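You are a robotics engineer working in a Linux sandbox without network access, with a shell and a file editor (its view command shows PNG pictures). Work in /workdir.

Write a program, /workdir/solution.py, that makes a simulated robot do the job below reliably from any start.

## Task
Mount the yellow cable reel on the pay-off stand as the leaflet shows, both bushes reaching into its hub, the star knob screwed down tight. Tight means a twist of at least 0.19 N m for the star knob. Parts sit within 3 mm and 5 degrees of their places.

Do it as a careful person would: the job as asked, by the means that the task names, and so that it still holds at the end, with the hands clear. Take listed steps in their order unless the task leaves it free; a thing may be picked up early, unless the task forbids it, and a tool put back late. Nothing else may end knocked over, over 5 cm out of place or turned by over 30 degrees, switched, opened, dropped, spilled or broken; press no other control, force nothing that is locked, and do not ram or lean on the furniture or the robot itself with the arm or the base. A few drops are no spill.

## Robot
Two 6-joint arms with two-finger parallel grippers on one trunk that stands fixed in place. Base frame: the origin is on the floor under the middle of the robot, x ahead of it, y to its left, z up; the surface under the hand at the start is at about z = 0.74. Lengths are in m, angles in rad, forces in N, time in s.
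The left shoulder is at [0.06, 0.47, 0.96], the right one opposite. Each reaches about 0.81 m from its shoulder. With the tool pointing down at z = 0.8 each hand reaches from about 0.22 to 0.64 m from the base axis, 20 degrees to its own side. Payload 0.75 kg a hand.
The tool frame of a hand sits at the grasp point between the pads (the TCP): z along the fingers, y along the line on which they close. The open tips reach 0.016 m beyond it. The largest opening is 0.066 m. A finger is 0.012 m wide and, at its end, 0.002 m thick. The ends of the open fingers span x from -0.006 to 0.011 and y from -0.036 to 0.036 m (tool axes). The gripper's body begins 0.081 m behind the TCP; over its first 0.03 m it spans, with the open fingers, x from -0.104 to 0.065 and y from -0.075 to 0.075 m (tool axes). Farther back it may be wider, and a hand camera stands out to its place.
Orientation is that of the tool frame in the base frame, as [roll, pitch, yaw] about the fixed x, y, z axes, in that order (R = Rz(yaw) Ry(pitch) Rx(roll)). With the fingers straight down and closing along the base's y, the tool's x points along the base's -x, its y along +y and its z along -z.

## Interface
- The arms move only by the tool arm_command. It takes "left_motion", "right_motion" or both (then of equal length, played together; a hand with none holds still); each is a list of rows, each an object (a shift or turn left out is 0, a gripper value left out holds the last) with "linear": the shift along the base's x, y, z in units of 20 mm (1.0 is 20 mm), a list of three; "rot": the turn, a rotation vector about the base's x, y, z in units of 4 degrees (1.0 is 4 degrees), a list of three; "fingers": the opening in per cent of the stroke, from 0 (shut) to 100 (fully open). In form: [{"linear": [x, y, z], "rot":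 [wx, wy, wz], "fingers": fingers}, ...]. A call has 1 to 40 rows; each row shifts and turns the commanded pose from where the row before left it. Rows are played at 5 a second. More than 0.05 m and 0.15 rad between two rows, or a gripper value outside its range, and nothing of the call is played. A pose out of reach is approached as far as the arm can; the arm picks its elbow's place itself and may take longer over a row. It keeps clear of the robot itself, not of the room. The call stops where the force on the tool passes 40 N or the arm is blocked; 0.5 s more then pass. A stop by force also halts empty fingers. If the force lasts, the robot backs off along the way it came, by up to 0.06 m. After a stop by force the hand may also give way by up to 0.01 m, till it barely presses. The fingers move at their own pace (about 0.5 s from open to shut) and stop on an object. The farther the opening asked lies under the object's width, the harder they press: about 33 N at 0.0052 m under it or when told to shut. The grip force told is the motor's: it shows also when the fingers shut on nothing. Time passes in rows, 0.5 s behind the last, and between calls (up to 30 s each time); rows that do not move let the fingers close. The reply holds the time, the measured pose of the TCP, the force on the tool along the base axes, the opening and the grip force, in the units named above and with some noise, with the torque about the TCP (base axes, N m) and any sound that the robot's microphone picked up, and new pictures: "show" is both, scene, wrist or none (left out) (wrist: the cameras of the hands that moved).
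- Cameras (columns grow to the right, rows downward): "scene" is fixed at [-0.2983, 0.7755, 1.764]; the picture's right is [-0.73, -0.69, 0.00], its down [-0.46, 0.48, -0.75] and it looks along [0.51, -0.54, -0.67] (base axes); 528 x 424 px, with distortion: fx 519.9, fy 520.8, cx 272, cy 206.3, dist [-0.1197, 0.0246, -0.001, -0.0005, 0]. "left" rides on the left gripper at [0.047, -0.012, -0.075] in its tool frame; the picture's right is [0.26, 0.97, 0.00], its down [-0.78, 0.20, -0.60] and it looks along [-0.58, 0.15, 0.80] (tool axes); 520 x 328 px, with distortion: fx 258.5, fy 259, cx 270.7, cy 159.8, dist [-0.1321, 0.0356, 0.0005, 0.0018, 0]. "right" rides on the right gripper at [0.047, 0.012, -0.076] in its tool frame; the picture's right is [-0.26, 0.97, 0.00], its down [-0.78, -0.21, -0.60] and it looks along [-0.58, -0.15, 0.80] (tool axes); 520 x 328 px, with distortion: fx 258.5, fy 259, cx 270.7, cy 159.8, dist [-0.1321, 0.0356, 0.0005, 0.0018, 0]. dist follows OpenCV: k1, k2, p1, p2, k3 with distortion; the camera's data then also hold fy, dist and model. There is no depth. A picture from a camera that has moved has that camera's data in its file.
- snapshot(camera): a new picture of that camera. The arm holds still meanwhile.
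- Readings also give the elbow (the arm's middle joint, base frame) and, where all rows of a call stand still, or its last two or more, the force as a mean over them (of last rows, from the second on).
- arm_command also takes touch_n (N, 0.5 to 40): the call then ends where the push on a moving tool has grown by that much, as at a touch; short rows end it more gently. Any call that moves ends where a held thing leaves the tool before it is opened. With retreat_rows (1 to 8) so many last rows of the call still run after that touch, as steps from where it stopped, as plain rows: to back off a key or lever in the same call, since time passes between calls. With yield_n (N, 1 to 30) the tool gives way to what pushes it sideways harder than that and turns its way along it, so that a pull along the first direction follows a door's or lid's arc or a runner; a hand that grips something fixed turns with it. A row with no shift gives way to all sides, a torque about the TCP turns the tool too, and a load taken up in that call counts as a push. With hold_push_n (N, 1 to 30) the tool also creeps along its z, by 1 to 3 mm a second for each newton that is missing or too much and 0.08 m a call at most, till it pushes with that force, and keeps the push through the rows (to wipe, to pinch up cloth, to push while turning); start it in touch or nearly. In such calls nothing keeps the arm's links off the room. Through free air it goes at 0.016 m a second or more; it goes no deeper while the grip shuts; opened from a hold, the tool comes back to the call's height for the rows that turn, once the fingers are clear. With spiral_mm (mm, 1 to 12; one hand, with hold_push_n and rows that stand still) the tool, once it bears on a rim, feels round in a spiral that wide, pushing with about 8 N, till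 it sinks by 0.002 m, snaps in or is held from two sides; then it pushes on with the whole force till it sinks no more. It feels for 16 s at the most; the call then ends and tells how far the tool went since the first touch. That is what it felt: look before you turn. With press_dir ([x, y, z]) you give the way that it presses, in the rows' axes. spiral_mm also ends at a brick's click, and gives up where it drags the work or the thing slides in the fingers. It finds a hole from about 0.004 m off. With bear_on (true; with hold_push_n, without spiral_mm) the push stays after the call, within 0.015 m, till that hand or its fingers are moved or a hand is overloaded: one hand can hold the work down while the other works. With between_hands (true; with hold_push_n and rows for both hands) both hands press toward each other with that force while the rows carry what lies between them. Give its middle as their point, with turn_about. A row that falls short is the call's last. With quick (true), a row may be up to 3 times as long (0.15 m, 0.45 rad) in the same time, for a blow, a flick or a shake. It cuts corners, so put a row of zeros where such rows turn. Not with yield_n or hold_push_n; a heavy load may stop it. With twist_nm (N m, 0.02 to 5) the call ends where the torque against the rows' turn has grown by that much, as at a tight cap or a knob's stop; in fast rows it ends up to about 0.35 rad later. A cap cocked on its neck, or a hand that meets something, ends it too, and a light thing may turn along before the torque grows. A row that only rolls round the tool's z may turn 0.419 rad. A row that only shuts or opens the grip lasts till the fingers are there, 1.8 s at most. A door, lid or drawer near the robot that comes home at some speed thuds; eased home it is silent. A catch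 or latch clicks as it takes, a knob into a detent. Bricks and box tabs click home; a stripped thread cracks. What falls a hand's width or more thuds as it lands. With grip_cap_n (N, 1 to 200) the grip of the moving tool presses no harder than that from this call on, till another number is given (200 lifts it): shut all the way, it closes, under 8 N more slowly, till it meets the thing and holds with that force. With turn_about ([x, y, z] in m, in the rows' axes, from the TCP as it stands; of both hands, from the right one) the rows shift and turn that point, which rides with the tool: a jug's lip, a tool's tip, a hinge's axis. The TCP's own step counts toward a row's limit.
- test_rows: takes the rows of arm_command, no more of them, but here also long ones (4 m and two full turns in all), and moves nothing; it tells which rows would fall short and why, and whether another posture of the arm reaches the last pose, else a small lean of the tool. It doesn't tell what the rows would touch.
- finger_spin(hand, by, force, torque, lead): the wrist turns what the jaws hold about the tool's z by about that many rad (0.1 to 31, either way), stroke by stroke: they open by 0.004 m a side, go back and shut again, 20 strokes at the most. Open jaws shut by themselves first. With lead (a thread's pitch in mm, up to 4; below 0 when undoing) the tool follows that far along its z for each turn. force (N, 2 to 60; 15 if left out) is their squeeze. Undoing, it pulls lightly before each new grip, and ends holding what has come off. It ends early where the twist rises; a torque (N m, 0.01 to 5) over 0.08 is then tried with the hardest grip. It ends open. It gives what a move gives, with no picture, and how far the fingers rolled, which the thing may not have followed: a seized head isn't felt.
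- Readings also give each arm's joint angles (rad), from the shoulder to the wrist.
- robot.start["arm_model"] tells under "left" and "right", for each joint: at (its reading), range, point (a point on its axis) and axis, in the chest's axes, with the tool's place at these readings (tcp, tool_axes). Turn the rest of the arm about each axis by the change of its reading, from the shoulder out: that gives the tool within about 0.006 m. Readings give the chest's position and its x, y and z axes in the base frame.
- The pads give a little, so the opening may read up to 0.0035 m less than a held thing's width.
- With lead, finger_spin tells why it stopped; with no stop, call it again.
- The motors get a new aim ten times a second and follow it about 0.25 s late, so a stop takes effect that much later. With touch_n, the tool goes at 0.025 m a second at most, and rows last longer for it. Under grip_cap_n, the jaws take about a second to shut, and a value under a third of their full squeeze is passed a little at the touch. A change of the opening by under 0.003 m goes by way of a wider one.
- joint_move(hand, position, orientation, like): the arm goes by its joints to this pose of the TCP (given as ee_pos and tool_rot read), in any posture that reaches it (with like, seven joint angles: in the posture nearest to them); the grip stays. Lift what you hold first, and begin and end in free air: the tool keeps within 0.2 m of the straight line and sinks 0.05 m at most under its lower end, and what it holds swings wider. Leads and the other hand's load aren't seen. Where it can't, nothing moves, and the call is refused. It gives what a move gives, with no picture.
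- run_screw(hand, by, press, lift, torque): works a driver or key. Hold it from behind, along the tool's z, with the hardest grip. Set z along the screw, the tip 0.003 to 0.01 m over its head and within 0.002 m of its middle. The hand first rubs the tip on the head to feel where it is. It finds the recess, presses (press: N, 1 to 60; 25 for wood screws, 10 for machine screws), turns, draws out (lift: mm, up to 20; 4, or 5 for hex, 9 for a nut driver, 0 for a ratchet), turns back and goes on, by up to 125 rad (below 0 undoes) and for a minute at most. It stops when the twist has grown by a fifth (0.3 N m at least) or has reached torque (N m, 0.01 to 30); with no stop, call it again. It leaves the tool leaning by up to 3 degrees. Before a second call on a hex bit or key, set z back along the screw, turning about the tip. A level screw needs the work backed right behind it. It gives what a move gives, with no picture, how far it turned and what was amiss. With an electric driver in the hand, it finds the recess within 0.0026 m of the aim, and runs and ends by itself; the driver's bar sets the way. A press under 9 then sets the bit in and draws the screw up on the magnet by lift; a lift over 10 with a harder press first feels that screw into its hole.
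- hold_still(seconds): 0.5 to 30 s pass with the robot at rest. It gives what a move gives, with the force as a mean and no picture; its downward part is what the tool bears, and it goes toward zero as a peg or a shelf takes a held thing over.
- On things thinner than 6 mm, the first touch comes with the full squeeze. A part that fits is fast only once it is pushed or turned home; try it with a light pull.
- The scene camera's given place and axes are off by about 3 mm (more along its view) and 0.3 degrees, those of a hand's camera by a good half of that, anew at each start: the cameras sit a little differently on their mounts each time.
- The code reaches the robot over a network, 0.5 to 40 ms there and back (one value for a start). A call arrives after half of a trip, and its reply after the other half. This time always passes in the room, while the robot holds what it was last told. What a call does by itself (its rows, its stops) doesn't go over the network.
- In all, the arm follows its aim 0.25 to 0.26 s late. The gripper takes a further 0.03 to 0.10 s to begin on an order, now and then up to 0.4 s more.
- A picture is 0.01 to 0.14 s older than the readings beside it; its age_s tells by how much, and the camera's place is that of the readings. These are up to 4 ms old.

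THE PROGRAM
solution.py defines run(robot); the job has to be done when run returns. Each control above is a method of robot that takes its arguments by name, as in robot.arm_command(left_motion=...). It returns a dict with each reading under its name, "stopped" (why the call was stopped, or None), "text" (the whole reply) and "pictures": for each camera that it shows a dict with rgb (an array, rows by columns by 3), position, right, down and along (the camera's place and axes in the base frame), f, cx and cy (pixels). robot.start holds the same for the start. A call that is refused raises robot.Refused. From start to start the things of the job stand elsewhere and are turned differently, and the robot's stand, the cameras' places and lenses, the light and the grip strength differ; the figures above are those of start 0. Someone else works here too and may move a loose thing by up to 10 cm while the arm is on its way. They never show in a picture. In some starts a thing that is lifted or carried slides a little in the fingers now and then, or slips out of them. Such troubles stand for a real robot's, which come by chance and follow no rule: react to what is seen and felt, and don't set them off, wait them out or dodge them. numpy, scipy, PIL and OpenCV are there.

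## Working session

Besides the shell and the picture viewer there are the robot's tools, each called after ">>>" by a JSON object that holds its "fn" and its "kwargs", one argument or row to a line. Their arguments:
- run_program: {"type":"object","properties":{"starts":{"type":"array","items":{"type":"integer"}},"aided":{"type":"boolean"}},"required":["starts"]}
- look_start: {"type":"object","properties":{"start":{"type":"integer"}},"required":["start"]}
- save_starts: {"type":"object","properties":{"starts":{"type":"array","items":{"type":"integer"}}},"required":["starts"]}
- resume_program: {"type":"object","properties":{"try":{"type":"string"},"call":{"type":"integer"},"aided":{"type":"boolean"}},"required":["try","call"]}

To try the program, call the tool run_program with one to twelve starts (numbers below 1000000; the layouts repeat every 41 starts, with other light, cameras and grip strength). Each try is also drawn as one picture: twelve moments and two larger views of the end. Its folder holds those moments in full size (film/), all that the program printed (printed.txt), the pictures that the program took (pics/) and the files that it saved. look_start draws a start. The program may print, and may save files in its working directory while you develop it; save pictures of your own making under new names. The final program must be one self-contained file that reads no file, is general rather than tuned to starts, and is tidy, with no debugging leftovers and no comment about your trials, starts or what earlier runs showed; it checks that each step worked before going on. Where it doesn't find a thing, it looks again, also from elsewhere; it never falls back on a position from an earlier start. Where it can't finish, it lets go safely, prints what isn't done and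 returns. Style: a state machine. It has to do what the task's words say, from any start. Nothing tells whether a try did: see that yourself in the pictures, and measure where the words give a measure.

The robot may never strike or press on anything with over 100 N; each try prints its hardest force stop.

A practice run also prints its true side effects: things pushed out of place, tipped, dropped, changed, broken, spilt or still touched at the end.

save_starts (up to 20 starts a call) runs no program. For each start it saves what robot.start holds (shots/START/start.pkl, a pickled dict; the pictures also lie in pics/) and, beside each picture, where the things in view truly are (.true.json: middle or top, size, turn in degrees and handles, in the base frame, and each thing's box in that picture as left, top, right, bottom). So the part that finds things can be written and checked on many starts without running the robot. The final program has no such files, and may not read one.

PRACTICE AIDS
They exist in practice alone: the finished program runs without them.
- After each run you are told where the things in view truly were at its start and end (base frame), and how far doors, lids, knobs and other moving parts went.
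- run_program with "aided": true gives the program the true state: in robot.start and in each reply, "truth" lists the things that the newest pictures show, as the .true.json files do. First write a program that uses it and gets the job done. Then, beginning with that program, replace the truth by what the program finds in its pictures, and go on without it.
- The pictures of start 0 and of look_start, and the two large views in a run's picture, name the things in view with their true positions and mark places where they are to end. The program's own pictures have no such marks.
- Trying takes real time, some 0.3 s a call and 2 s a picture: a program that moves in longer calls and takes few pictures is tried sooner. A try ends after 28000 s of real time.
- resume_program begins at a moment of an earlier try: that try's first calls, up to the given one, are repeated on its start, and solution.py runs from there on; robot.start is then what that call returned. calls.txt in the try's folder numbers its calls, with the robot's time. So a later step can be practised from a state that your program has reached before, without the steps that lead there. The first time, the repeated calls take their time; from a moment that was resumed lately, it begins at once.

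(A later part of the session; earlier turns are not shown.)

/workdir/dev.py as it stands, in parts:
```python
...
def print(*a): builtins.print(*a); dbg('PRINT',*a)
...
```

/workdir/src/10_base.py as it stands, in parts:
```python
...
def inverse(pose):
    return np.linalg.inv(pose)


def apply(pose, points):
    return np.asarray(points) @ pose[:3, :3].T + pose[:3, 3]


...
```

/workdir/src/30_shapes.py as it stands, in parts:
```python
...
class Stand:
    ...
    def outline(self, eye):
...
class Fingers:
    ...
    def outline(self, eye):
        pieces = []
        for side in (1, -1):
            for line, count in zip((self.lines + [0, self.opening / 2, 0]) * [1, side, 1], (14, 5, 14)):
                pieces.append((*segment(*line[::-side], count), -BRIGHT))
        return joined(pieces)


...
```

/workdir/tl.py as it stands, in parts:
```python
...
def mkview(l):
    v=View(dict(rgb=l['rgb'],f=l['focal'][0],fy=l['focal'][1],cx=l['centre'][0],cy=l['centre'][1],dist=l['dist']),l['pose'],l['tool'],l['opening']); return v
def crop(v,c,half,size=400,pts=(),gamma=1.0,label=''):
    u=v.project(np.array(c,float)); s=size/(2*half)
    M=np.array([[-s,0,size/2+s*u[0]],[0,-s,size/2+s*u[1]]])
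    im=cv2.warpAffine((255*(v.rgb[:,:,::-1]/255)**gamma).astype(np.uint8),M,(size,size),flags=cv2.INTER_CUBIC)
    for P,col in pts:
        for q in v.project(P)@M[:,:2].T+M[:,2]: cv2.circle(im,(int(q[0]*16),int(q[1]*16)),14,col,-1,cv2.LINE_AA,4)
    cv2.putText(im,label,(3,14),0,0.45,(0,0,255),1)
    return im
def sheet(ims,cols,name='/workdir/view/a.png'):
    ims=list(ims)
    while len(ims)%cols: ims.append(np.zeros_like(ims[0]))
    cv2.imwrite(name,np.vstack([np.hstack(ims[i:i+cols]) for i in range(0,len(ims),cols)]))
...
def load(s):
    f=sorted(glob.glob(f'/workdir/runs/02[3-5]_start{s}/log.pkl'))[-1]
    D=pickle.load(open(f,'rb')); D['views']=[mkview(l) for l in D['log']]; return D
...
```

```bash
cd /workdir && sed -n 335,365p src/70_job.py; cat > v.py <<'EOF'
from tl import *
def L(run):
    D=pickle.load(open(f'/workdir/runs/{run}/log.pkl','rb'))
    for l in D['log']: l['rgb']=cv2.imdecode(l['png'],1)
    return D
def at(D,c): return [l for l in D['log'] if l['call']==c][0]
def outl(v,b,pose):
    p,_,_=b.outline(apply(inverse(pose),v.eye)); return apply(pose,p)
def fitview(l,k=-1):
    v=mkview(l)
    if l['fits']: v.pose=l['fits'][k]['cam']; v.tool=l['fits'][k]['tool']
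    return v
EOF
python3 -c "
from v import *
D=L('025_start1')
ims=[]
for c in (158,199,211):
    l=at(D,c); v=fitview(l); S=D['check'][39,'choose']['stand']
    ims.append(crop(v,S[:3,3]+[0,0,.13],60,500,label=str(c)))
sheet(ims,3)
cv2.imwrite('view/b.png',at(D,211)['rgb'][:,:,::-1])
print([ (f['who'],f['support'],f['pose'][:3,3].round(4)) for f in at(D,211)['fits']])
"; cat runs/025_start5/dbg.txt | cut -c1-190 | head -230
```

```text
        height = part.pose[2, 3] - TABLE_Z
        if part is self.knob:
            return self.screw if height < KNOB_SUNK else self.choose
        part.mounted = height < part.seat + 2.5 * MM and tilt_of(part.pose) < 4 * DEG
        print(f"The {part.name} is {'mounted' if part.mounted else 'stuck above its seat'}.")
        if part.mounted:
            part.pose = raised(self.room.stand, part.seat)
        return self.choose

    def start_knob(self):
        """Feel the knob onto the stud and give it the first part of a turn."""
        arm = self.arm
        for _ in range(6):
            self.centre(HOVER - 2 * MM, 0.9 * MM)
            arm.command([{}] * 5, hold_push_n=6, spiral_mm=4, press_dir=[0, 0, -1])
            self.check_hold()
            if self.held_height() < KNOB_SUNK - 0.5 * MM:
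                break
            arm.move(raised(arm.pose, HOVER + 3 * MM - self.held_height()), 0.03, rest=1)
            self.look_in_hand()
        else:
            raise Trouble("the star knob does not go onto its stud")
        self.park(self.watcher)
        height = self.held_height() - 2 * MM
        path = [self.over_spindle(height, -turn * DEG) for turn in range(5, 91, 5)]
        arm.follow(list(takewhile(arm.reaches, path)), rest=1, free=False)
        self.let_go()
        return self.check

    def stroke(self, last, **options):
        """Turn the hand round the knob's axis from where it is to this turn."""
[('watch', np.float64(0.978021978021978), array([0.4019, 0.0731, 0.7387])), ('find_on_spindle', np.float64(0.3396467146209647), array([0.4014, 0.0757, 0.881 ])), ('find_on_spindle', np.float64(0.40544185793676946), array([0.4016, 0.076 , 0.8834])), ('find_on_spindle', 0.0, array([0.4004, 0.0749, 0.886 ])), ('find_on_spindle', 0.0, array([0.4004, 0.0749, 0.89  ]))]
0 t0 CALIBRATE
40 t57 SURVEY
    stand [0.4952 0.1224 0.74  ] [array([-0.4,  0. ,  0.1,  0.5,  1.8,  1.5]), array([ 0.4, -0.3,  0.6, -0.1, -1.2, -1.5])] [array([ 0.366, -0.18 ]), array([ 0.347, -0.288]), array([0.421, 0
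40 t57 CHOOSE
    plan cork disc right lean 0 turn 0 cost 2.0 at [ 0.366 -0.18   0.74 ] stop [ 0.3  -0.06  0.74]
40 t57 APPROACH
    43 approach disc s0.10 n10 d[-1.4 -0.9  0.2] r[-0. -0. -0.] at[-109.4 -323.1    0.2] tilt0.0 true [0.415, -0.223, 0.744] t0 y-57.0
PRINT Trouble: the cork disc is not where it was.
43 t69 RECOVER
46 t72 SEARCH
50 t78 CHOOSE
    plan cork disc right lean 0 turn 0 cost 2.0 at [ 0.414 -0.222  0.74 ] stop [ 0.3  -0.06  0.74]
50 t78 APPROACH
    53 approach disc s0.95 n97 d[-0.3 -0.2  0.3] r[ 0.1 -0.   0. ] at[ -80.8 -345.     0.3] tilt0.1 true [0.415, -0.223, 0.744] t0 y-57.0
53 t85 PICK
    57 grip w55.1 F [1.2 0.6 9. ]
    59 look_in_hand disc s0.83 n75 d[ 0.6 -1.1 -0.2] r[ 0.6 -0.1  0. ] at[ -78.7 -344.4   29.4] tilt0.8 true [0.417, -0.222, 0.774] t0 y-57.0
59 t92 PUT_DOWN
    63 look_in_hand disc s0.86 n75 d[ 0.5  0.8 -0.3] r[-0.1 -0.4  0. ] at[-196.2 -184.5   29.3] tilt0.6 true [0.3, -0.061, 0.774] t1 y-47.0
67 t105 CHOOSE
    plan cork disc left lean 10 turn 0 cost 3.0 at [ 0.299 -0.062  0.74 ] stop None
67 t105 APPROACH
    71 approach disc s0.96 n102 d[ 0.6 -0.4 -2.3] r[ 0. -0. -0.] at[-196.  -180.7   -2.3] tilt0.0 true [0.3, -0.061, 0.744] t0 y-47.0
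71 t115 PICK
    75 grip w53.7 F [-3.1  7.4  0.8]
    77 look_in_hand disc s0.84 n77 d[ 0.2 -1.3  0.2] r[0.1 0.4 0. ] at[-196.3 -181.7   23.8] tilt0.7 true [0.3, -0.061, 0.77] t0 y-48.0
77 t122 CARRY
    80 look_in_hand disc s0.85 n79 d[ 0.7 -0.6 -1.5] r[-1.7 -2.9 -0. ] at[  3.8   5.1 171.9] tilt3.2 true [0.502, 0.125, 0.917] t3 y-23.0
81 t128 THREAD
    85 watch stand s0.91 n131 d[ 0.7  1.4 -2. ] r[ 0.  -0.2 -0.1] at[ 0.7  1.4 -2. ] tilt0.2 
    85 centre disc s0.94 n49 d[ 1.4 -0.9  0.9] r[-0.2  1.2 -0. ] at[  1.3  -1.5 156. ] tilt0.8 true [0.498, 0.12, 0.899] t0 y-24.0
    92 watch stand s0.95 n125 d[ 0.5  1.3 -1.7] r[-0.  -0.2 -0.2] at[ 0.5  1.3 -1.7] tilt0.2 
    92 centre disc s0.93 n46 d[ 0.4 -0.2  0.7] r[-0.6  0.7  0. ] at[ -1.1  -0.7 157.1] tilt1.3 true [0.495, 0.12, 0.901] t1 y-24.0
    98 watch stand s0.95 n124 d[ 0.5  1.4 -1.9] r[ 0.  -0.2 -0.1] at[ 0.5  1.4 -1.9] tilt0.2 
    98 centre disc s0.91 n44 d[ 0.   0.  -0.2] r[-0.2  1.1  0. ] at[  0.9   1.8 154.9] tilt1.3 true [0.497, 0.122, 0.899] t1 y-24.0
    104 watch stand s0.95 n123 d[ 0.6  1.4 -2. ] r[ 0.1 -0.3 -0.1] at[ 0.6  1.4 -2. ] tilt0.3 
    104 centre disc s0.92 n43 d[ 0.3 -0.1  0.6] r[0.  1.3 0. ] at[ -0.    0.5 157.4] tilt1.9 true [0.496, 0.121, 0.901] t1 y-24.0
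    105 held at [  0.4  -0.5 131.6] F [ 2.8 -3.9  5.4] off [ 2.1 -1.1  2.1]
    108 held at [  0.5  -0.5 121.5] F [ 2.6 -3.6  2.8] off [ 2.1 -1.1  2.1]
    109 held at [ 0.6 -0.  62.3] F [ 3.  -3.8  3.2] off [ 2.1 -1.1  2.1]
111 t161 CHECK
    113 watch stand s0.93 n131 d[ 0.8  1.2 -1.9] r[ 0.1 -0.3 -0.1] at[ 0.8  1.2 -1.9] tilt0.3 
    113 find_on_spindle disc s0.85 n93 d[ 0.3 -0.5 -0.9] r[ 0.6 -0.1  0. ] at[ 0.3 -0.5 19.1] tilt0.6 true [0.497, 0.12, 0.764] t0 y-25.0
PRINT The cork disc is mounted.
113 t163 CHOOSE
    plan lower bush right lean 0 turn 0 cost 2.0 at [ 0.347 -0.287  0.74 ] stop [ 0.3  -0.06  0.74]
113 t163 APPROACH
    117 approach lower s0.87 n135 d[ 0.2 -0.2 -0.1] r[ 0.1  0.  -0. ] at[-149.  -409.9   -0.1] tilt0.1 true [0.347, -0.287, 0.752] t0 y-48.0
117 t172 PICK
    122 grip w28.1 F [2.5 0.5 6.1]
    124 look_in_hand lower s0.72 n91 d[0.1 0.1 0.1] r[-0.  -0.6  0. ] at[-145.9 -408.8   30.6] tilt1.2 true [0.35, -0.286, 0.783] t1 y-48.0
124 t180 PUT_DOWN
    128 look_in_hand lower s0.79 n97 d[ 0.   0.6 -5.2] r[ 1.2  0.1 -0. ] at[-196.8 -182.4   27.1] tilt0.9 true [0.3, -0.059, 0.779] t1 y-16.0
132 t192 CHOOSE
    plan lower bush left lean 15 turn 0 cost 3.5 at [ 0.303 -0.06   0.74 ] stop None
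132 t192 APPROACH
    137 approach lower s0.80 n128 d[ 0.7 -0.9 -1.9] r[ 0.1 -0.   0. ] at[-193.2 -178.5   -1.9] tilt0.1 true [0.303, -0.058, 0.752] t0 y-16.0
137 t204 PICK
    142 grip w28.0 F [-2.1  4.   3.8]
    144 look_in_hand lower s0.53 n66 d[ 3.7 -2.3 -0.1] r[-1.6 -4.1 -0. ] at[-189.9 -181.7   22.2] tilt4.0 true [0.306, -0.061, 0.777] t1 y-18.0
    144 look_in_hand lower s0.75 n91 d[ 2.7 -2.   0. ] r[ 0.2 -0.4 -0. ] at[-190.9 -181.4   22.4] tilt0.7 true [0.306, -0.061, 0.777] t1 y-18.0
144 t212 CARRY
    147 look_in_hand lower s0.67 n82 d[-0.1  0.1 -0.4] r[0.9 1.9 0. ] at[  0.1   3.3 171.3] tilt2.0 true [0.498, 0.124, 0.924] t0 y9.0
    147 look_in_hand lower s0.68 n83 d[-0.1  0.1 -0.4] r[0.8 1.9 0. ] at[  0.1   3.3 171.3] tilt2.0 true [0.498, 0.124, 0.924] t0 y9.0
148 t218 THREAD
    152 watch stand s0.92 n131 d[ 0.3  1.5 -1.3] r[ 0.  -0.1 -0.2] at[ 0.3  1.5 -1.3] tilt0.1 
    152 centre lower s0.65 n60 d[-0.8  0.7  0.3] r[0.5 0.4 0. ] at[ -0.6   0.2 156. ] tilt0.3 true [0.496, 0.121, 0.907] t2 y9.0
    153 held at [ -0.6  -0.3 140.6] F [ 0.1 -0.4  2.9] off [ 1.3 -0.4  2.4]
    156 held at [  0.6  -0.5 121.1] F [ 0.4 -0.7  1.8] off [ 1.3 -0.4  2.4]
    157 held at [ 0.5  0.3 49.1] F [0.5 0.4 2.5] off [ 1.3 -0.4  2.4]
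159 t234 CHECK
    161 watch stand s0.96 n129 d[ 0.4  1.5 -2.2] r[ 0.1 -0.3 -0. ] at[ 0.4  1.5 -2.2] tilt0.3 
    161 find_on_spindle lower s0.90 n143 d[-0.  -0.4 -0.3] r[ 0.9 -0.5  0. ] at[-0.  -0.4 28.7] tilt1.0 true [0.497, 0.12, 0.781] t0 y9.0
PRINT The lower bush is mounted.
161 t235 CHOOSE
    plan reel left lean 15 turn 0 cost 3.5 at [0.421 0.428 0.74 ] stop None
161 t235 APPROACH
    166 approach reel s0.98 n187 d[ 0.2 -0.2  0.7] r[-0.1 -0.2  0. ] at[-76.6 305.2   0.7] tilt0.2 true [0.424, 0.425, 0.773] t0 y-145.0
166 t245 PICK
    171 grip w36.6 F [-2.   1.   2.3]
    173 look_in_hand reel s0.79 n95 d[-0.6  0.9  0.9] r[-0.  -1.1 -0. ] at[-80.  305.4  28.3] tilt0.1 true [0.422, 0.426, 0.8] t0 y-145.0
173 t253 CARRY
   [stop 174] stopped in row 6 (left hand): the held thing left the tool; the commanded pose is now the measured one
PRINT Trouble: the left arm was stopped: stopped in row 6 (left hand): the held thing left the tool; the commanded pose is now the measured one.
174 t255 RECOVER
177 t258 SEARCH
183 t266 CHOOSE
    plan reel left lean 15 turn 0 cost 3.5 at [0.414 0.422 0.74 ] stop None
183 t266 APPROACH
    186 approach reel s0.97 n188 d[-0.1 -0.1  0.7] r[-0.1 -0.2 -0. ] at[-83.3 300.5   0.7] tilt0.2 true [0.418, 0.421, 0.773] t0 y-134.0
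186 t271 PICK
    191 grip w37.4 F [1.9 0.  4.2]
    193 look_in_hand reel s0.77 n95 d[-1.3 -0.3  1.7] r[-0.6 -0.1 -0. ] at[-84.3 300.5  30.8] tilt0.6 true [0.418, 0.421, 0.802] t0 y-134.0
193 t279 CARRY
    196 look_in_hand reel s0.73 n93 d[ 0.6  0.1 -3.4] r[ 0.2 -0.4  0. ] at[ -1.7   1.6 154.6] tilt0.9 true [0.497, 0.121, 0.927] t1 y-168.0
197 t285 THREAD
    199 held at [-2.3  4.4 67.3] F [ 1.1  0.8 -3.1] off [ 1.3 -0.4  2.4]
PRINT Trouble: the reel is caught on the spindle.
199 t289 RECOVER
200 t290 CARRY
    203 look_in_hand reel s0.73 n93 d[-0. -0.  0.] r[ 0.  0. -0.] at[ -0.5   0.2 171.6] tilt0.2 true [0.498, 0.12, 0.944] t0 y-168.0
204 t294 THREAD
    205 held at [-3.2  1.  66.5] F [-2.   0.9 -2.6] off [ 1.3 -0.4  2.4]
    212 watch stand s1.00 n83 d[ 0.9  1.2 -2.2] r[ 0.3 -0.6 -0.2] at[ 0.9  1.2 -2.2] tilt0.6 
    212 centre reel s0.86 n166 d[ 0.2 -2.5 -1.4] r[-0.3  1.1 -0. ] at[ 1.3 -4.4 57.7] tilt1.2 true [0.499, 0.118, 0.829] t1 y-168.0
    219 watch stand s0.99 n75 d[ 0.2  1.3 -1.5] r[ 0.4 -0.2 -0. ] at[ 0.2  1.3 -1.5] tilt0.5 
    219 centre reel s0.88 n161 d[-0.2  0.5 -0.7] r[-0.4  0.7  0. ] at[ 0.5  0.4 56.4] tilt1.0 true [0.498, 0.122, 0.829] t0 y-168.0
221 t315 CHECK
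    222 watch stand s1.00 n75 d[ 0.5  1.2 -1.2] r[ 0.3 -0.3 -0.1] at[ 0.5  1.2 -1.2] tilt0.4 
    222 find_on_spindle reel s0.90 n256 d[-1.  -2.1  0.1] r[-0.3  0.5 -0. ] at[-1.  -2.1 39.1] tilt0.5 true [0.496, 0.119, 0.812] t0 y-168.0
PRINT The reel is mounted.
222 t316 CHOOSE
    plan upper bush left lean 10 turn 50 cost 4.2 at [0.371 0.008 0.74 ] stop None
222 t316 APPROACH
    227 approach upper s0.97 n99 d[ 0.9 -0.1 -1.6] r[ 0.1 -0.   0. ] at[-124.7 -110.8   -1.6] tilt0.1 true [0.373, 0.008, 0.752] t180 y-110.0
227 t324 PICK
    232 grip w49.5 F [-2.3  4.   2. ]
    234 look_in_hand upper s0.77 n67 d[-0.   2.1  0.4] r[ 0.8 -0.5 -0. ] at[-124.2 -108.5   26.1] tilt1.3 true [0.373, 0.011, 0.779] t179 y-110.0
234 t332 CARRY
    237 look_in_hand upper s0.85 n74 d[-0.4  0.   0.2] r[-0.4  0.6 -0. ] at[  1.3   4.5 171.1] tilt2.1 true [0.5, 0.125, 0.923] t178 y-142.0
238 t338 THREAD
    245 watch stand s1.00 n85 d[ 0.8  1.6 -1.9] r[ 0.4 -0.6 -0.1] at[ 0.8  1.6 -1.9] tilt0.8 
    245 centre upper s0.71 n26 d[-0.6  0.6  2.6] r[-0.4  0.1 -0. ] at[ -0.2   1.2 160.9] tilt0.3 true [0.497, 0.123, 0.911] t180 y-143.0
    252 watch stand s1.00 n81 d[ 0.5  1.4 -1.7] r[ 0.2 -0.3 -0. ] at[ 0.5  1.4 -1.7] tilt0.4 
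    252 centre upper s0.69 n26 d[-0.1  0.1 -0.5] r[ 0.7  0.3 -0. ] at[  2.1   0.2 161.7] tilt0.6 true [0.5, 0.122, 0.912] t179 y-143.0
    258 watch stand s0.99 n80 d[ 0.5  0.9 -1.1] r[ 0.1 -0.1 -0.1] at[ 0.5  0.9 -1.1] tilt0.2 
    258 centre upper s0.64 n25 d[-0.   0.  -0.7] r[ 0.2 -0.2 -0. ] at[  1.8  -1.  160.4] tilt1.3 true [0.5, 0.121, 0.911] t179 y-143.0
    264 watch stand s0.99 n78 d[ 0.6  1.4 -1.6] r[ 0.3 -0.3 -0.1] at[ 0.6  1.4 -1.6] tilt0.4 
    264 centre upper s0.70 n26 d[-0.4  0.3  0.3] r[ 0.5  0.1 -0. ] at[ -2.    0.5 155.2] tilt0.2 true [0.496, 0.122, 0.905] t180 y-143.0
    265 held at [  0.7   0.9 136. ] F [0.7 0.2 1.8] off [ 0.2 -1.5  2. ]
    267 held at [ -1.3  -1.1 121.2] F [ 1.1 -1.1  3.1] off [ 0.2 -1.5  2. ]
    268 held at [ -0.2  -1.2 103.3] F [-0.1 -0.7 13.3] off [ 0.2 -1.5  2. ]
270 t371 CHECK
    271 watch stand s1.00 n78 d[ 0.6  0.9 -1.3] r[ 0.3 -0.3 -0.1] at[ 0.6  0.9 -1.3] tilt0.4 
    271 find_on_spindle upper s0.44 n43 d[ 0.1 -0.2  1.1] r[ 1.6  0.2 -0. ] at[ 0.1 -0.2 92.1] tilt1.6 true [0.497, 0.12, 0.854] t178 y-143.0
    271 find_on_spindle upper s0.44 n43 d[ 0.  -0.3 -2.6] r[1.8 0.  0. ] at[ 0.  -0.3 92.4] tilt1.8 true [0.497, 0.12, 0.854] t178 y-143.0
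    271 find_on_spindle upper s0.90 n90 d[ 0.6 -0.5  2.9] r[ 1.7 -0.9  0. ] at[  0.6  -0.5 101.9] tilt2.0 true [0.497, 0.12, 0.854] t178 y-143.0
PRINT The upper bush is stuck above its seat.
271 t372 CHOOSE
    plan upper bush left lean 10 turn 0 cost 4.4 at [0.496 0.122 0.842] stop None
271 t372 APPROACH
    276 approach upper s0.86 n89 d[-0.4 -0.1  0.5] r[-0.1 -0.2 -0. ] at[ -1.2   0.4 102.4] tilt2.0 true [0.497, 0.12, 0.854] t178 y-143.0
276 t379 PICK
    283 grip w49.6 F [-3.8  2.9  0.2]
    285 look_in_hand upper s0.96 n84 d[ 0.  -0.1 -0.7] r[ 0.6 -1.2  0. ] at[ -1.3  -0.  127.9] tilt1.2 true [0.497, 0.12, 0.88] t179 y-143.0
285 t388 CARRY
    287 look_in_hand upper s0.82 n71 d[-0.1  0.1  0. ] r[0.2 0.2 0. ] at[  0.2  -1.4 170.7] tilt1.2 true [0.498, 0.118, 0.923] t179 y-143.0
288 t391 THREAD
    295 watch stand s1.00 n86 d[ 1.3  1.7 -2.1] r[ 0.3 -0.7 -0.1] at[ 1.3  1.7 -2.1] tilt0.8 
    295 centre upper s0.79 n29 d[ 0.7 -0.5  2.1] r[ 0.5  0.6 -0. ] at[ -0.9  -0.3 158.7] tilt0.4 true [0.497, 0.122, 0.908] t179 y-143.0
    296 held at [  2.3   0.5 140.5] F [ 0.3 -0.2  1.2] off [ 0.9 -2.   4.1]
    298 held at [ -0.8  -1.6 122.4] F [ 1.2 -1.6  1.8] off [ 0.9 -2.   4.1]
    299 held at [ -0.1  -1.5 105.6] F [-3.4  1.7  9.3] off [ 0.9 -2.   4.1]
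301 t408 CHECK
    303 watch stand s1.00 n75 d[ 0.6  1.1 -1.5] r[ 0.4 -0.3 -0.1] at[ 0.6  1.1 -1.5] tilt0.5 
    303 find_on_spindle upper s0.46 n45 d[ 0.1 -0.1  1.2] r[ 1.6  0.1 -0. ] at[ 0.1 -0.1 92.2] tilt1.6 true [0.497, 0.12, 0.854] t178 y-144.0
    303 find_on_spindle upper s0.44 n44 d[-0.1 -0.3 -2.4] r[ 1.9 -0.1 -0. ] at[-0.1 -0.3 92.6] tilt1.9 true [0.497, 0.12, 0.854] t178 y-144.0
    303 find_on_spindle upper s0.90 n90 d[ 0.3 -0.3  2.9] r[ 2.1 -0.3 -0. ] at[  0.3  -0.3 101.9] tilt2.2 true [0.497, 0.12, 0.854] t178 y-144.0
PRINT The upper bush is stuck above its seat.
303 t409 CHOOSE
    plan upper bush left lean 10 turn 0 cost 4.4 at [0.495 0.122 0.842] stop None
303 t409 APPROACH
    308 approach upper s0.89 n91 d[ 0.3 -0.2  0.3] r[-0.  -0.1 -0. ] at[ -1.5   0.6 102.2] tilt2.2 true [0.497, 0.12, 0.854] t178 y-144.0
308 t416 PICK
    315 grip w49.7 F [-6.9  4.9  2.6]
    317 look_in_hand upper s0.92 n81 d[ 0.4  0.1 -0.6] r[ 1.4 -0.5  0. ] at[ -1.   -0.1 129.8] tilt1.6 true [0.498, 0.119, 0.882] t178 y-144.0
317 t426 CARRY
    319 look_in_hand upper s0.86 n76 d[ 0.2 -0.  -0.3] r[ 0.1 -0.2  0. ] at[ -0.5  -0.8 169.9] tilt1.6 true [0.498, 0.119, 0.922] t178 y-144.0
320 t428 THREAD
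    324 watch stand s1.00 n87 d[ 1.   1.4 -2.1] r[ 0.4 -0.6 -0.1] at[ 1.   1.4 -2.1] tilt0.7 
    324 centre upper s0.81 n29 d[-0.7  0.5 -0.7] r[0.2 1.4 0. ] at[ -0.6   0.5 156.5] tilt1.2 true [0.497, 0.122, 0.906] t180 y-144.0
    325 held at [ -1.7   0.8 140.1] F [ 1.1 -0.3  1.6] off [ 0.2 -1.5  3.4]
    327 held at [ -1.   -1.6 119.9] F [0.2 0.6 2.6] off [ 0.2 -1.5  3.4]
    328 held at [ -0.8  -0.7 105.1] F [ 0.  -0.5  6.3] off [ 0.2 -1.5  3.4]
330 t442 CHECK
    332 watch stand s1.00 n76 d[-0.   1.2 -1.1] r[ 0.3 -0.1 -0. ] at[-0.   1.2 -1.1] tilt0.3 
    332 find_on_spindle upper s0.43 n43 d[ 0.1 -0.2  1.1] r[ 1.8 -0.2  0. ] at[ 0.1 -0.2 92.1] tilt1.8 true [0.497, 0.12, 0.853] t178 y-145.0
    332 find_on_spindle upper s0.93 n93 d[ 0.3 -0.3  2.7] r[ 2.4 -0.6  0. ] at[  0.3  -0.3 101.7] tilt2.5 true [0.497, 0.12, 0.853] t178 y-145.0
PRINT The upper bush is stuck above its seat.
332 t443 CHOOSE
    plan upper bush left lean 10 turn 0 cost 4.4 at [0.496 0.122 0.842] stop None
332 t443 APPROACH
    336 approach upper s0.87 n90 d[-0.2 -0.1  0.6] r[-0.1 -0.1 -0. ] at[ -1.4   0.6 102.4] tilt2.4 true [0.497, 0.12, 0.853] t178 y-145.0
336 t449 PICK
    341 grip w49.3 F [-6.4  4.5  0.3]
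    343 look_in_hand upper s0.92 n80 d[ 0.1  0.2 -0. ] r[ 1.6 -0.2  0. ] at[ -1.2   0.  130.9] tilt1.6 true [0.497, 0.12, 0.883] t178 y-145.0
343 t457 CARRY
    345 look_in_hand upper s0.86 n75 d[ 0.2  0.1 -0.1] r[ 0.2 -0.4 -0. ] at[  0.   -0.8 170.4] tilt1.9 true [0.498, 0.119, 0.922] t178 y-145.0
346 t460 THREAD
    349 watch stand s1.00 n85 d[ 0.8  1.6 -2.2] r[ 0.3 -0.6 -0.1] at[ 0.8  1.6 -2.2] tilt0.6 
    349 centre upper s0.78 n28 d[ 0.6 -0.4  0.2] r[-0.   1.1  0. ] at[  0.1  -0.7 158.3] tilt1.0 true [0.498, 0.122, 0.908] t180 y-145.0
    350 held at [  0.6   0.8 139.6] F [0.5 0.1 1.3] off [ 0.8 -1.9  3.6]
    354 held at [ -0.9  -1.  122. ] F [ 1.9 -2.7  3.6] off [ 0.8 -1.9  3.6]
    355 held at [ -0.1  -0.9 105.1] F [ 0.2 -2.5 14.6] off [ 0.8 -1.9  3.6]
357 t475 CHECK
    359 watch stand s1.00 n82 d[ 0.9  1.4 -2. ] r[ 0.3 -0.5 -0.2] at[ 0.9  1.4 -2. ] tilt0.6 
    359 find_on_spindle upper s0.41 n41 d[ 0.2 -0.2  1.7] r[ 1.9  0.7 -0. ] at[ 0.2 -0.2 92.7] tilt2.1 true [0.497, 0.12, 0.853] t178 y-145.0
    359 find_on_spindle upper s0.42 n42 d[ 0.1 -0.4 -2. ] r[ 2.1  0.5 -0. ] at[ 0.1 -0.4 93. ] tilt2.2 true [0.497, 0.12, 0.853] t178 y-145.0
    359 find_on_spindle upper s0.89 n89 d[ 0.6 -0.6  3.6] r[ 2.5 -0.1 -0. ] at[  0.6  -0.6 102.6] tilt2.5 true [0.497, 0.12, 0.853] t178 y-145.0
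PRINT The upper bush is stuck above its seat.
359 t477 CHOOSE
    plan upper bush left lean 10 turn 0 cost 4.1 at [0.496 0.122 0.843] stop None
359 t477 APPROACH
    364 approach upper s0.86 n88 d[ 0.4 -0.3 -0.2] r[-0.1 -0.1 -0. ] at[ -1.5   0.7 102.4] tilt2.4 true [0.497, 0.12, 0.853] t178 y-145.0
364 t484 PICK
    374 grip w49.5 F [-3.3  2.9  0.9]
    376 look_in_hand upper s0.96 n84 d[ 0.2  0.  -0.8] r[ 1.6 -0.7  0. ] at[ -1.1  -0.2 128.8] tilt1.9 true [0.497, 0.119, 0.881] t178 y-145.0
376 t496 CARRY
    378 look_in_hand upper s0.85 n75 d[ 0.2  0.1 -0.1] r[ 0.3 -0.2 -0. ] at[  0.7  -1.9 171.1] tilt2.1 true [0.499, 0.118, 0.923] t178 y-145.0
379 t499 THREAD
    382 watch stand s0.96 n81 d[ 0.6  1.4 -1.8] r[ 0.2 -0.4 -0. ] at[ 0.6  1.4 -1.8] tilt0.4 
    382 centre upper s0.82 n32 d[-0.2  0.2 -0.7] r[-0.   0.8 -0. ] at[ -0.6   0.7 157.8] tilt0.8 true [0.497, 0.123, 0.908] t180 y-145.0
    383 held at [ -0.1   1.9 138.9] F [-0.5 -0.1  1.8] off [ 0.6 -1.6  2.9]
    385 held at [ -1.1  -1.  119.9] F [-2.5  2.1  1. ] off [ 0.6 -1.6  2.9]
    386 held at [ -0.1  -1.4 104.3] F [-2.8  1.7 11.1] off [ 0.6 -1.6  2.9]
PRINT Trouble: the upper bush is caught on the spindle.
386 t509 RECOVER
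387 t510 CARRY
    390 look_in_hand upper s0.84 n73 d[ 0.  -0.   0.1] r[-0.1 -0.   0. ] at[ -0.4   2.6 168.9] tilt0.1 true [0.498, 0.123, 0.921] t180 y-145.0
391 t513 THREAD
    395 watch stand s1.00 n76 d[ 0.4  1.2 -1.5] r[ 0.4 -0.3 -0.1] at[ 0.4  1.2 -1.5] tilt0.5 
    395 centre upper s0.76 n31 d[-0.4  0.4 -1.5] r[ 0.3  0.8 -0. ] at[ -0.7   0.7 153.5] tilt0.8 true [0.497, 0.122, 0.904] t180 y-145.0
    396 held at [ -0.6  -0.1 138.9] F [-0.4  0.2  2.3] off [ 0.1 -1.3  1.4]
    397 held at [ -1.1  -0.4 121.4] F [0.7 0.5 2.7] off [ 0.1 -1.3  1.4]
    398 held at [ -0.2  -1.2 102.7] F [-1.7  0.1 14.4] off [ 0.1 -1.3  1.4]
PRINT Trouble: the upper bush is caught on the spindle.
398 t521 RECOVER
399 t522 CARRY
    402 look_in_hand upper s0.80 n70 d[-0.2  0.1  0. ] r[ 0.2  0.6 -0. ] at[ -0.6   0.5 169.6] tilt0.9 true [0.498, 0.121, 0.922] t179 y-145.0
403 t526 THREAD
```

View /workdir/view/a.png

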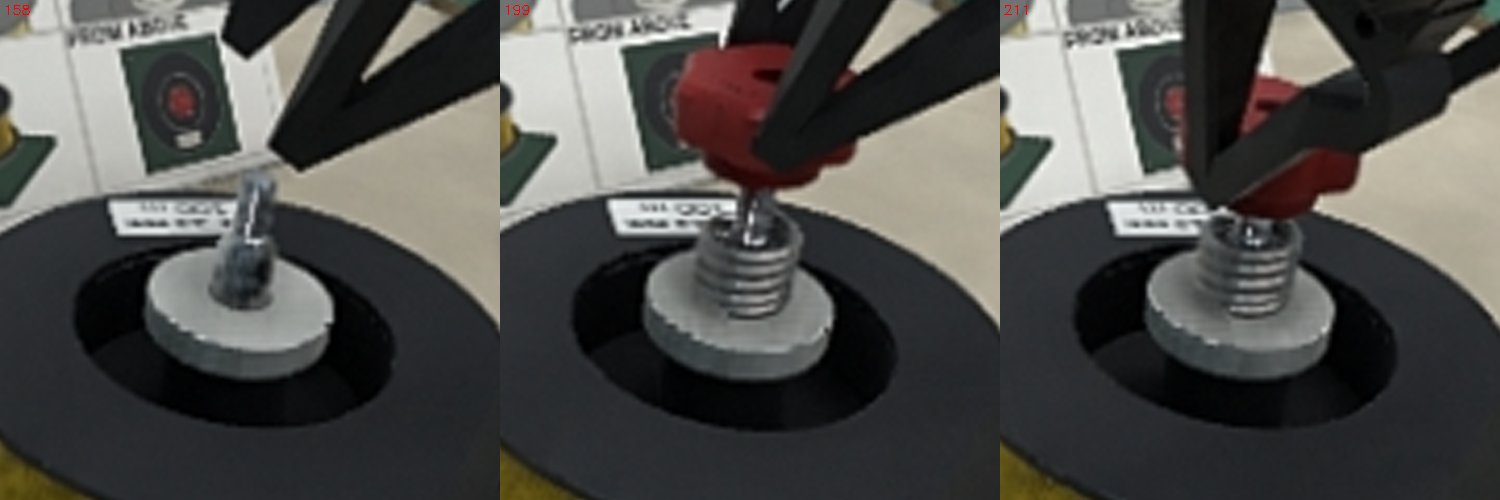

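```bash
cd /workdir && grep -n "reel" runs/025_start16/dbg.txt | head -1; awk '/plan reel/{f=1} f' runs/025_start16/dbg.txt | cut -c1-220 | head -50; echo ======; awk '/plan reel/{f=1} f' runs/025_start17/dbg.txt | cut -c1-220 | head -36; grep -A1 SURVEY runs/025_start1[67]/dbg.txt
```

```text
43:    plan reel left lean 0 turn 0 cost 2.0 at [0.508 0.212 0.74 ] stop [0.3  0.12 0.74]
    plan reel left lean 0 turn 0 cost 2.0 at [0.508 0.212 0.74 ] stop [0.3  0.12 0.74]
92 t132 APPROACH
    97 approach reel s1.00 n185 d[ 0.1 -0.1  0.4] r[-0.  -0.1 -0. ] at[ 59.  301.2   0.4] tilt0.1 true [0.503, 0.22, 0.773] t0 y104.0
97 t142 PICK
    102 grip w36.7 F [-6.4  3.   0.7]
    104 look_in_hand reel s0.88 n98 d[-1.2  0.2  1. ] r[-0.4  0.   0. ] at[ 55.9 303.3  22.9] tilt0.9 true [0.502, 0.222, 0.795] t1 y104.0
104 t151 PUT_DOWN
    108 look_in_hand reel s0.82 n93 d[0.4 0.5 0.2] r[ 0.5 -0.4 -0. ] at[-150.3  214.6   31.5] tilt0.9 true [0.296, 0.13, 0.803] t1 y79.0
112 t163 CHOOSE
    plan reel right lean 30 turn 0 cost 5.0 at [0.3  0.12 0.74] stop None
112 t163 APPROACH
    117 approach reel s0.99 n202 d[-0.5 -0.2  0.4] r[ 0.1 -0.1  0. ] at[-145.9  206.2    0.4] tilt0.1 true [0.299, 0.125, 0.773] t0 y79.0
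117 t175 PICK
    123 grip w36.8 F [-0.7 -3.1  3.7]
    125 look_in_hand reel s0.90 n107 d[-0.6  0.3  0.4] r[ 0.8 -0.  -0. ] at[-148.   198.7    4.4] tilt1.7 true [0.298, 0.119, 0.776] t2 y79.0
125 t184 CARRY
   [stop 126] stopped in row 5 (right hand): the arm was blocked; the commanded pose is now the measured one
PRINT Trouble: the right arm was stopped: stopped in row 5 (right hand): the arm was blocked; the commanded pose is now the measured one.
126 t186 RECOVER
127 t187 CARRY
   [stop 128] stopped in row 7 (right hand): the arm was blocked; the commanded pose is now the measured one
PRINT Trouble: the right arm was stopped: stopped in row 7 (right hand): the arm was blocked; the commanded pose is now the measured one.
128 t188 RECOVER
129 t189 CARRY
   [stop 131] stopped in row 3 (right hand): the force on the tool passed its limit at 40 N (the readings are from after the stop); the commanded pose is now the measured one
PRINT Trouble: the right arm was stopped: stopped in row 3 (right hand): the force on the tool passed its limit at 40 N (the readings are from after the stop); the commanded pose is now the measured one.
131 t192 RECOVER
132 t193 CARRY
   [stop 134] stopped in row 3 (right hand): the force on the tool passed its limit at 40 N (the readings are from after the stop); the commanded pose is now the measured one
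PRINT Trouble: the right arm was stopped: stopped in row 3 (right hand): the force on the tool passed its limit at 40 N (the readings are from after the stop); the commanded pose is now the measured one.
134 t195 RECOVER
135 t196 CARRY
PRINT Trouble: the right hand cannot reach a pose on its way.
135 t196 RECOVER
136 t196 CARRY
PRINT Trouble: the right hand cannot reach a pose on its way.
136 t196 RECOVER
137 t197 CARRY
PRINT Trouble: the right hand cannot reach a pose on its way.
137 t197 RECOVER
138 t198 CARRY
PRINT Trouble: the right hand cannot reach a pose on its way.
138 t198 RECOVER
139 t199 CARRY
PRINT Trouble: the right hand cannot reach a pose on its way.
139 t199 RECOVER
140 t200 CARRY
PRINT Trouble: the right hand cannot reach a pose on its way.
140 t200 RECOVER
141 t200 CARRY
======
    plan reel left lean 35 turn -30 cost 6.2 at [0.461 0.229 0.74 ] stop None
100 t141 APPROACH
    105 approach reel s1.00 n212 d[-0.8  1.3  0.5] r[ 0.6  0.1 -0. ] at[  5.9 266.6   0.5] tilt0.7 true [0.456, 0.229, 0.773] t0 y-149.0
105 t149 CHOOSE
    plan reel left lean 35 turn -30 cost 6.2 at [0.459 0.235 0.741] stop None
105 t149 APPROACH
    110 approach reel s1.00 n213 d[-0.   0.6 -0.1] r[0.5 0.1 0. ] at[  6.  265.8   0.4] tilt0.5 true [0.456, 0.229, 0.773] t0 y-149.0
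110 t154 PICK
    113 grip w37.6 F [-1.4 -1.   5.6]
    115 look_in_hand reel s0.86 n99 d[-0.4  0.9  0.6] r[ 0.4  0.2 -0. ] at[  1.7 267.1  23.1] tilt1.3 true [0.453, 0.23, 0.795] t1 y-150.0
115 t161 CARRY
    118 look_in_hand reel s0.89 n103 d[ 0.3 -0.1 -0.2] r[ 0.  -0.1 -0. ] at[ -0.3   0.6 160.3] tilt1.4 true [0.448, -0.031, 0.933] t2 y-140.0
119 t166 THREAD
    121 held at [-1.7  1.8 67.3] F [ 0.9  0.  -3. ] off [0. 0. 0.]
PRINT Trouble: the reel is caught on the spindle.
121 t171 RECOVER
122 t172 CARRY
   [stop 123] stopped in row 5 (left hand): the arm was blocked; the commanded pose is now the measured one
PRINT Trouble: the left arm was stopped: stopped in row 5 (left hand): the arm was blocked; the commanded pose is now the measured one.
123 t174 RECOVER
124 t174 CARRY
   [stop 126] stopped in row 1 (left hand): the force on the tool passed its limit at 40 N (the readings are from after the stop); the commanded pose is now the measured one
PRINT Trouble: the left arm was stopped: stopped in row 1 (left hand): the force on the tool passed its limit at 40 N (the readings are from after the stop); the commanded pose is now the measured one.
126 t176 RECOVER
127 t177 CARRY
    130 look_in_hand reel s0.85 n100 d[ 0.8 -0.8 -0.2] r[-0.8 -0.7 -0. ] at[ -1.6   2.7 125.3] tilt3.2 true [0.448, -0.029, 0.899] t3 y-140.0
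   [stop 131] stopped in row 3 (left hand): the force on the tool passed its limit at 40 N (the readings are from after the stop); the commanded pose is now the measured one
PRINT Trouble: the left arm was stopped: stopped in row 3 (left hand): the force on the tool passed its limit at 40 N (the readings are from after the stop); the commanded pose is now the measured one.
131 t181 RECOVER
132 t182 CARRY
    135 look_in_hand reel s0.89 n104 d[-0.   0.2  0.1] r[ 0.1 -0.1 -0. ] at[ -1.4   2.4 142.6] tilt2.5 true [0.448, -0.029, 0.916] t3 y-139.0
136 t185 THREAD
   [stop 137] stopped in row 2 (left hand): the force on the tool passed its limit at 40 N (the readings are from after the stop); the commanded pose is now the measured one
PRINT Trouble: the left arm was stopped: stopped in row 2 (left hand): the force on the tool passed its limit at 40 N (the readings are from after the stop); the commanded pose is now the measured one.
137 t186 RECOVER
138 t187 CARRY
runs/025_start16/dbg.txt:41 t56 SURVEY
runs/025_start16/dbg.txt-    stand [ 0.448 -0.089  0.74 ] [array([-0.3,  0. ,  0.3,  2.9, -2.1, -0.7]), array([ 0.6,  0.1,  0.9, -4.8,  0. , -2.5])] [array([ 0.319, -0.098]), array([ 0.363, -0.218]), array([0.508, 0.212]), array([ 0.562, -0.192]), array([ 0.419, -0.383]), array([ 0.507, -0.289])]
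--
runs/025_start17/dbg.txt:39 t55 SURVEY
runs/025_start17/dbg.txt-    stand [ 0.4533 -0.0315  0.74  ] [array([-0.6, -0.1,  0.5,  1.9, -1.6,  3.2]), array([ 0.7,  0.3,  0.8, -2.4, -2.8,  1.6])] [array([ 0.287, -0.058]), array([ 0.623, -0.343]), array([0.461, 0.229]), array([ 0.519, -0.279]), array([ 0.5  , -0.185]), array([ 0.291, -0.238])]
```

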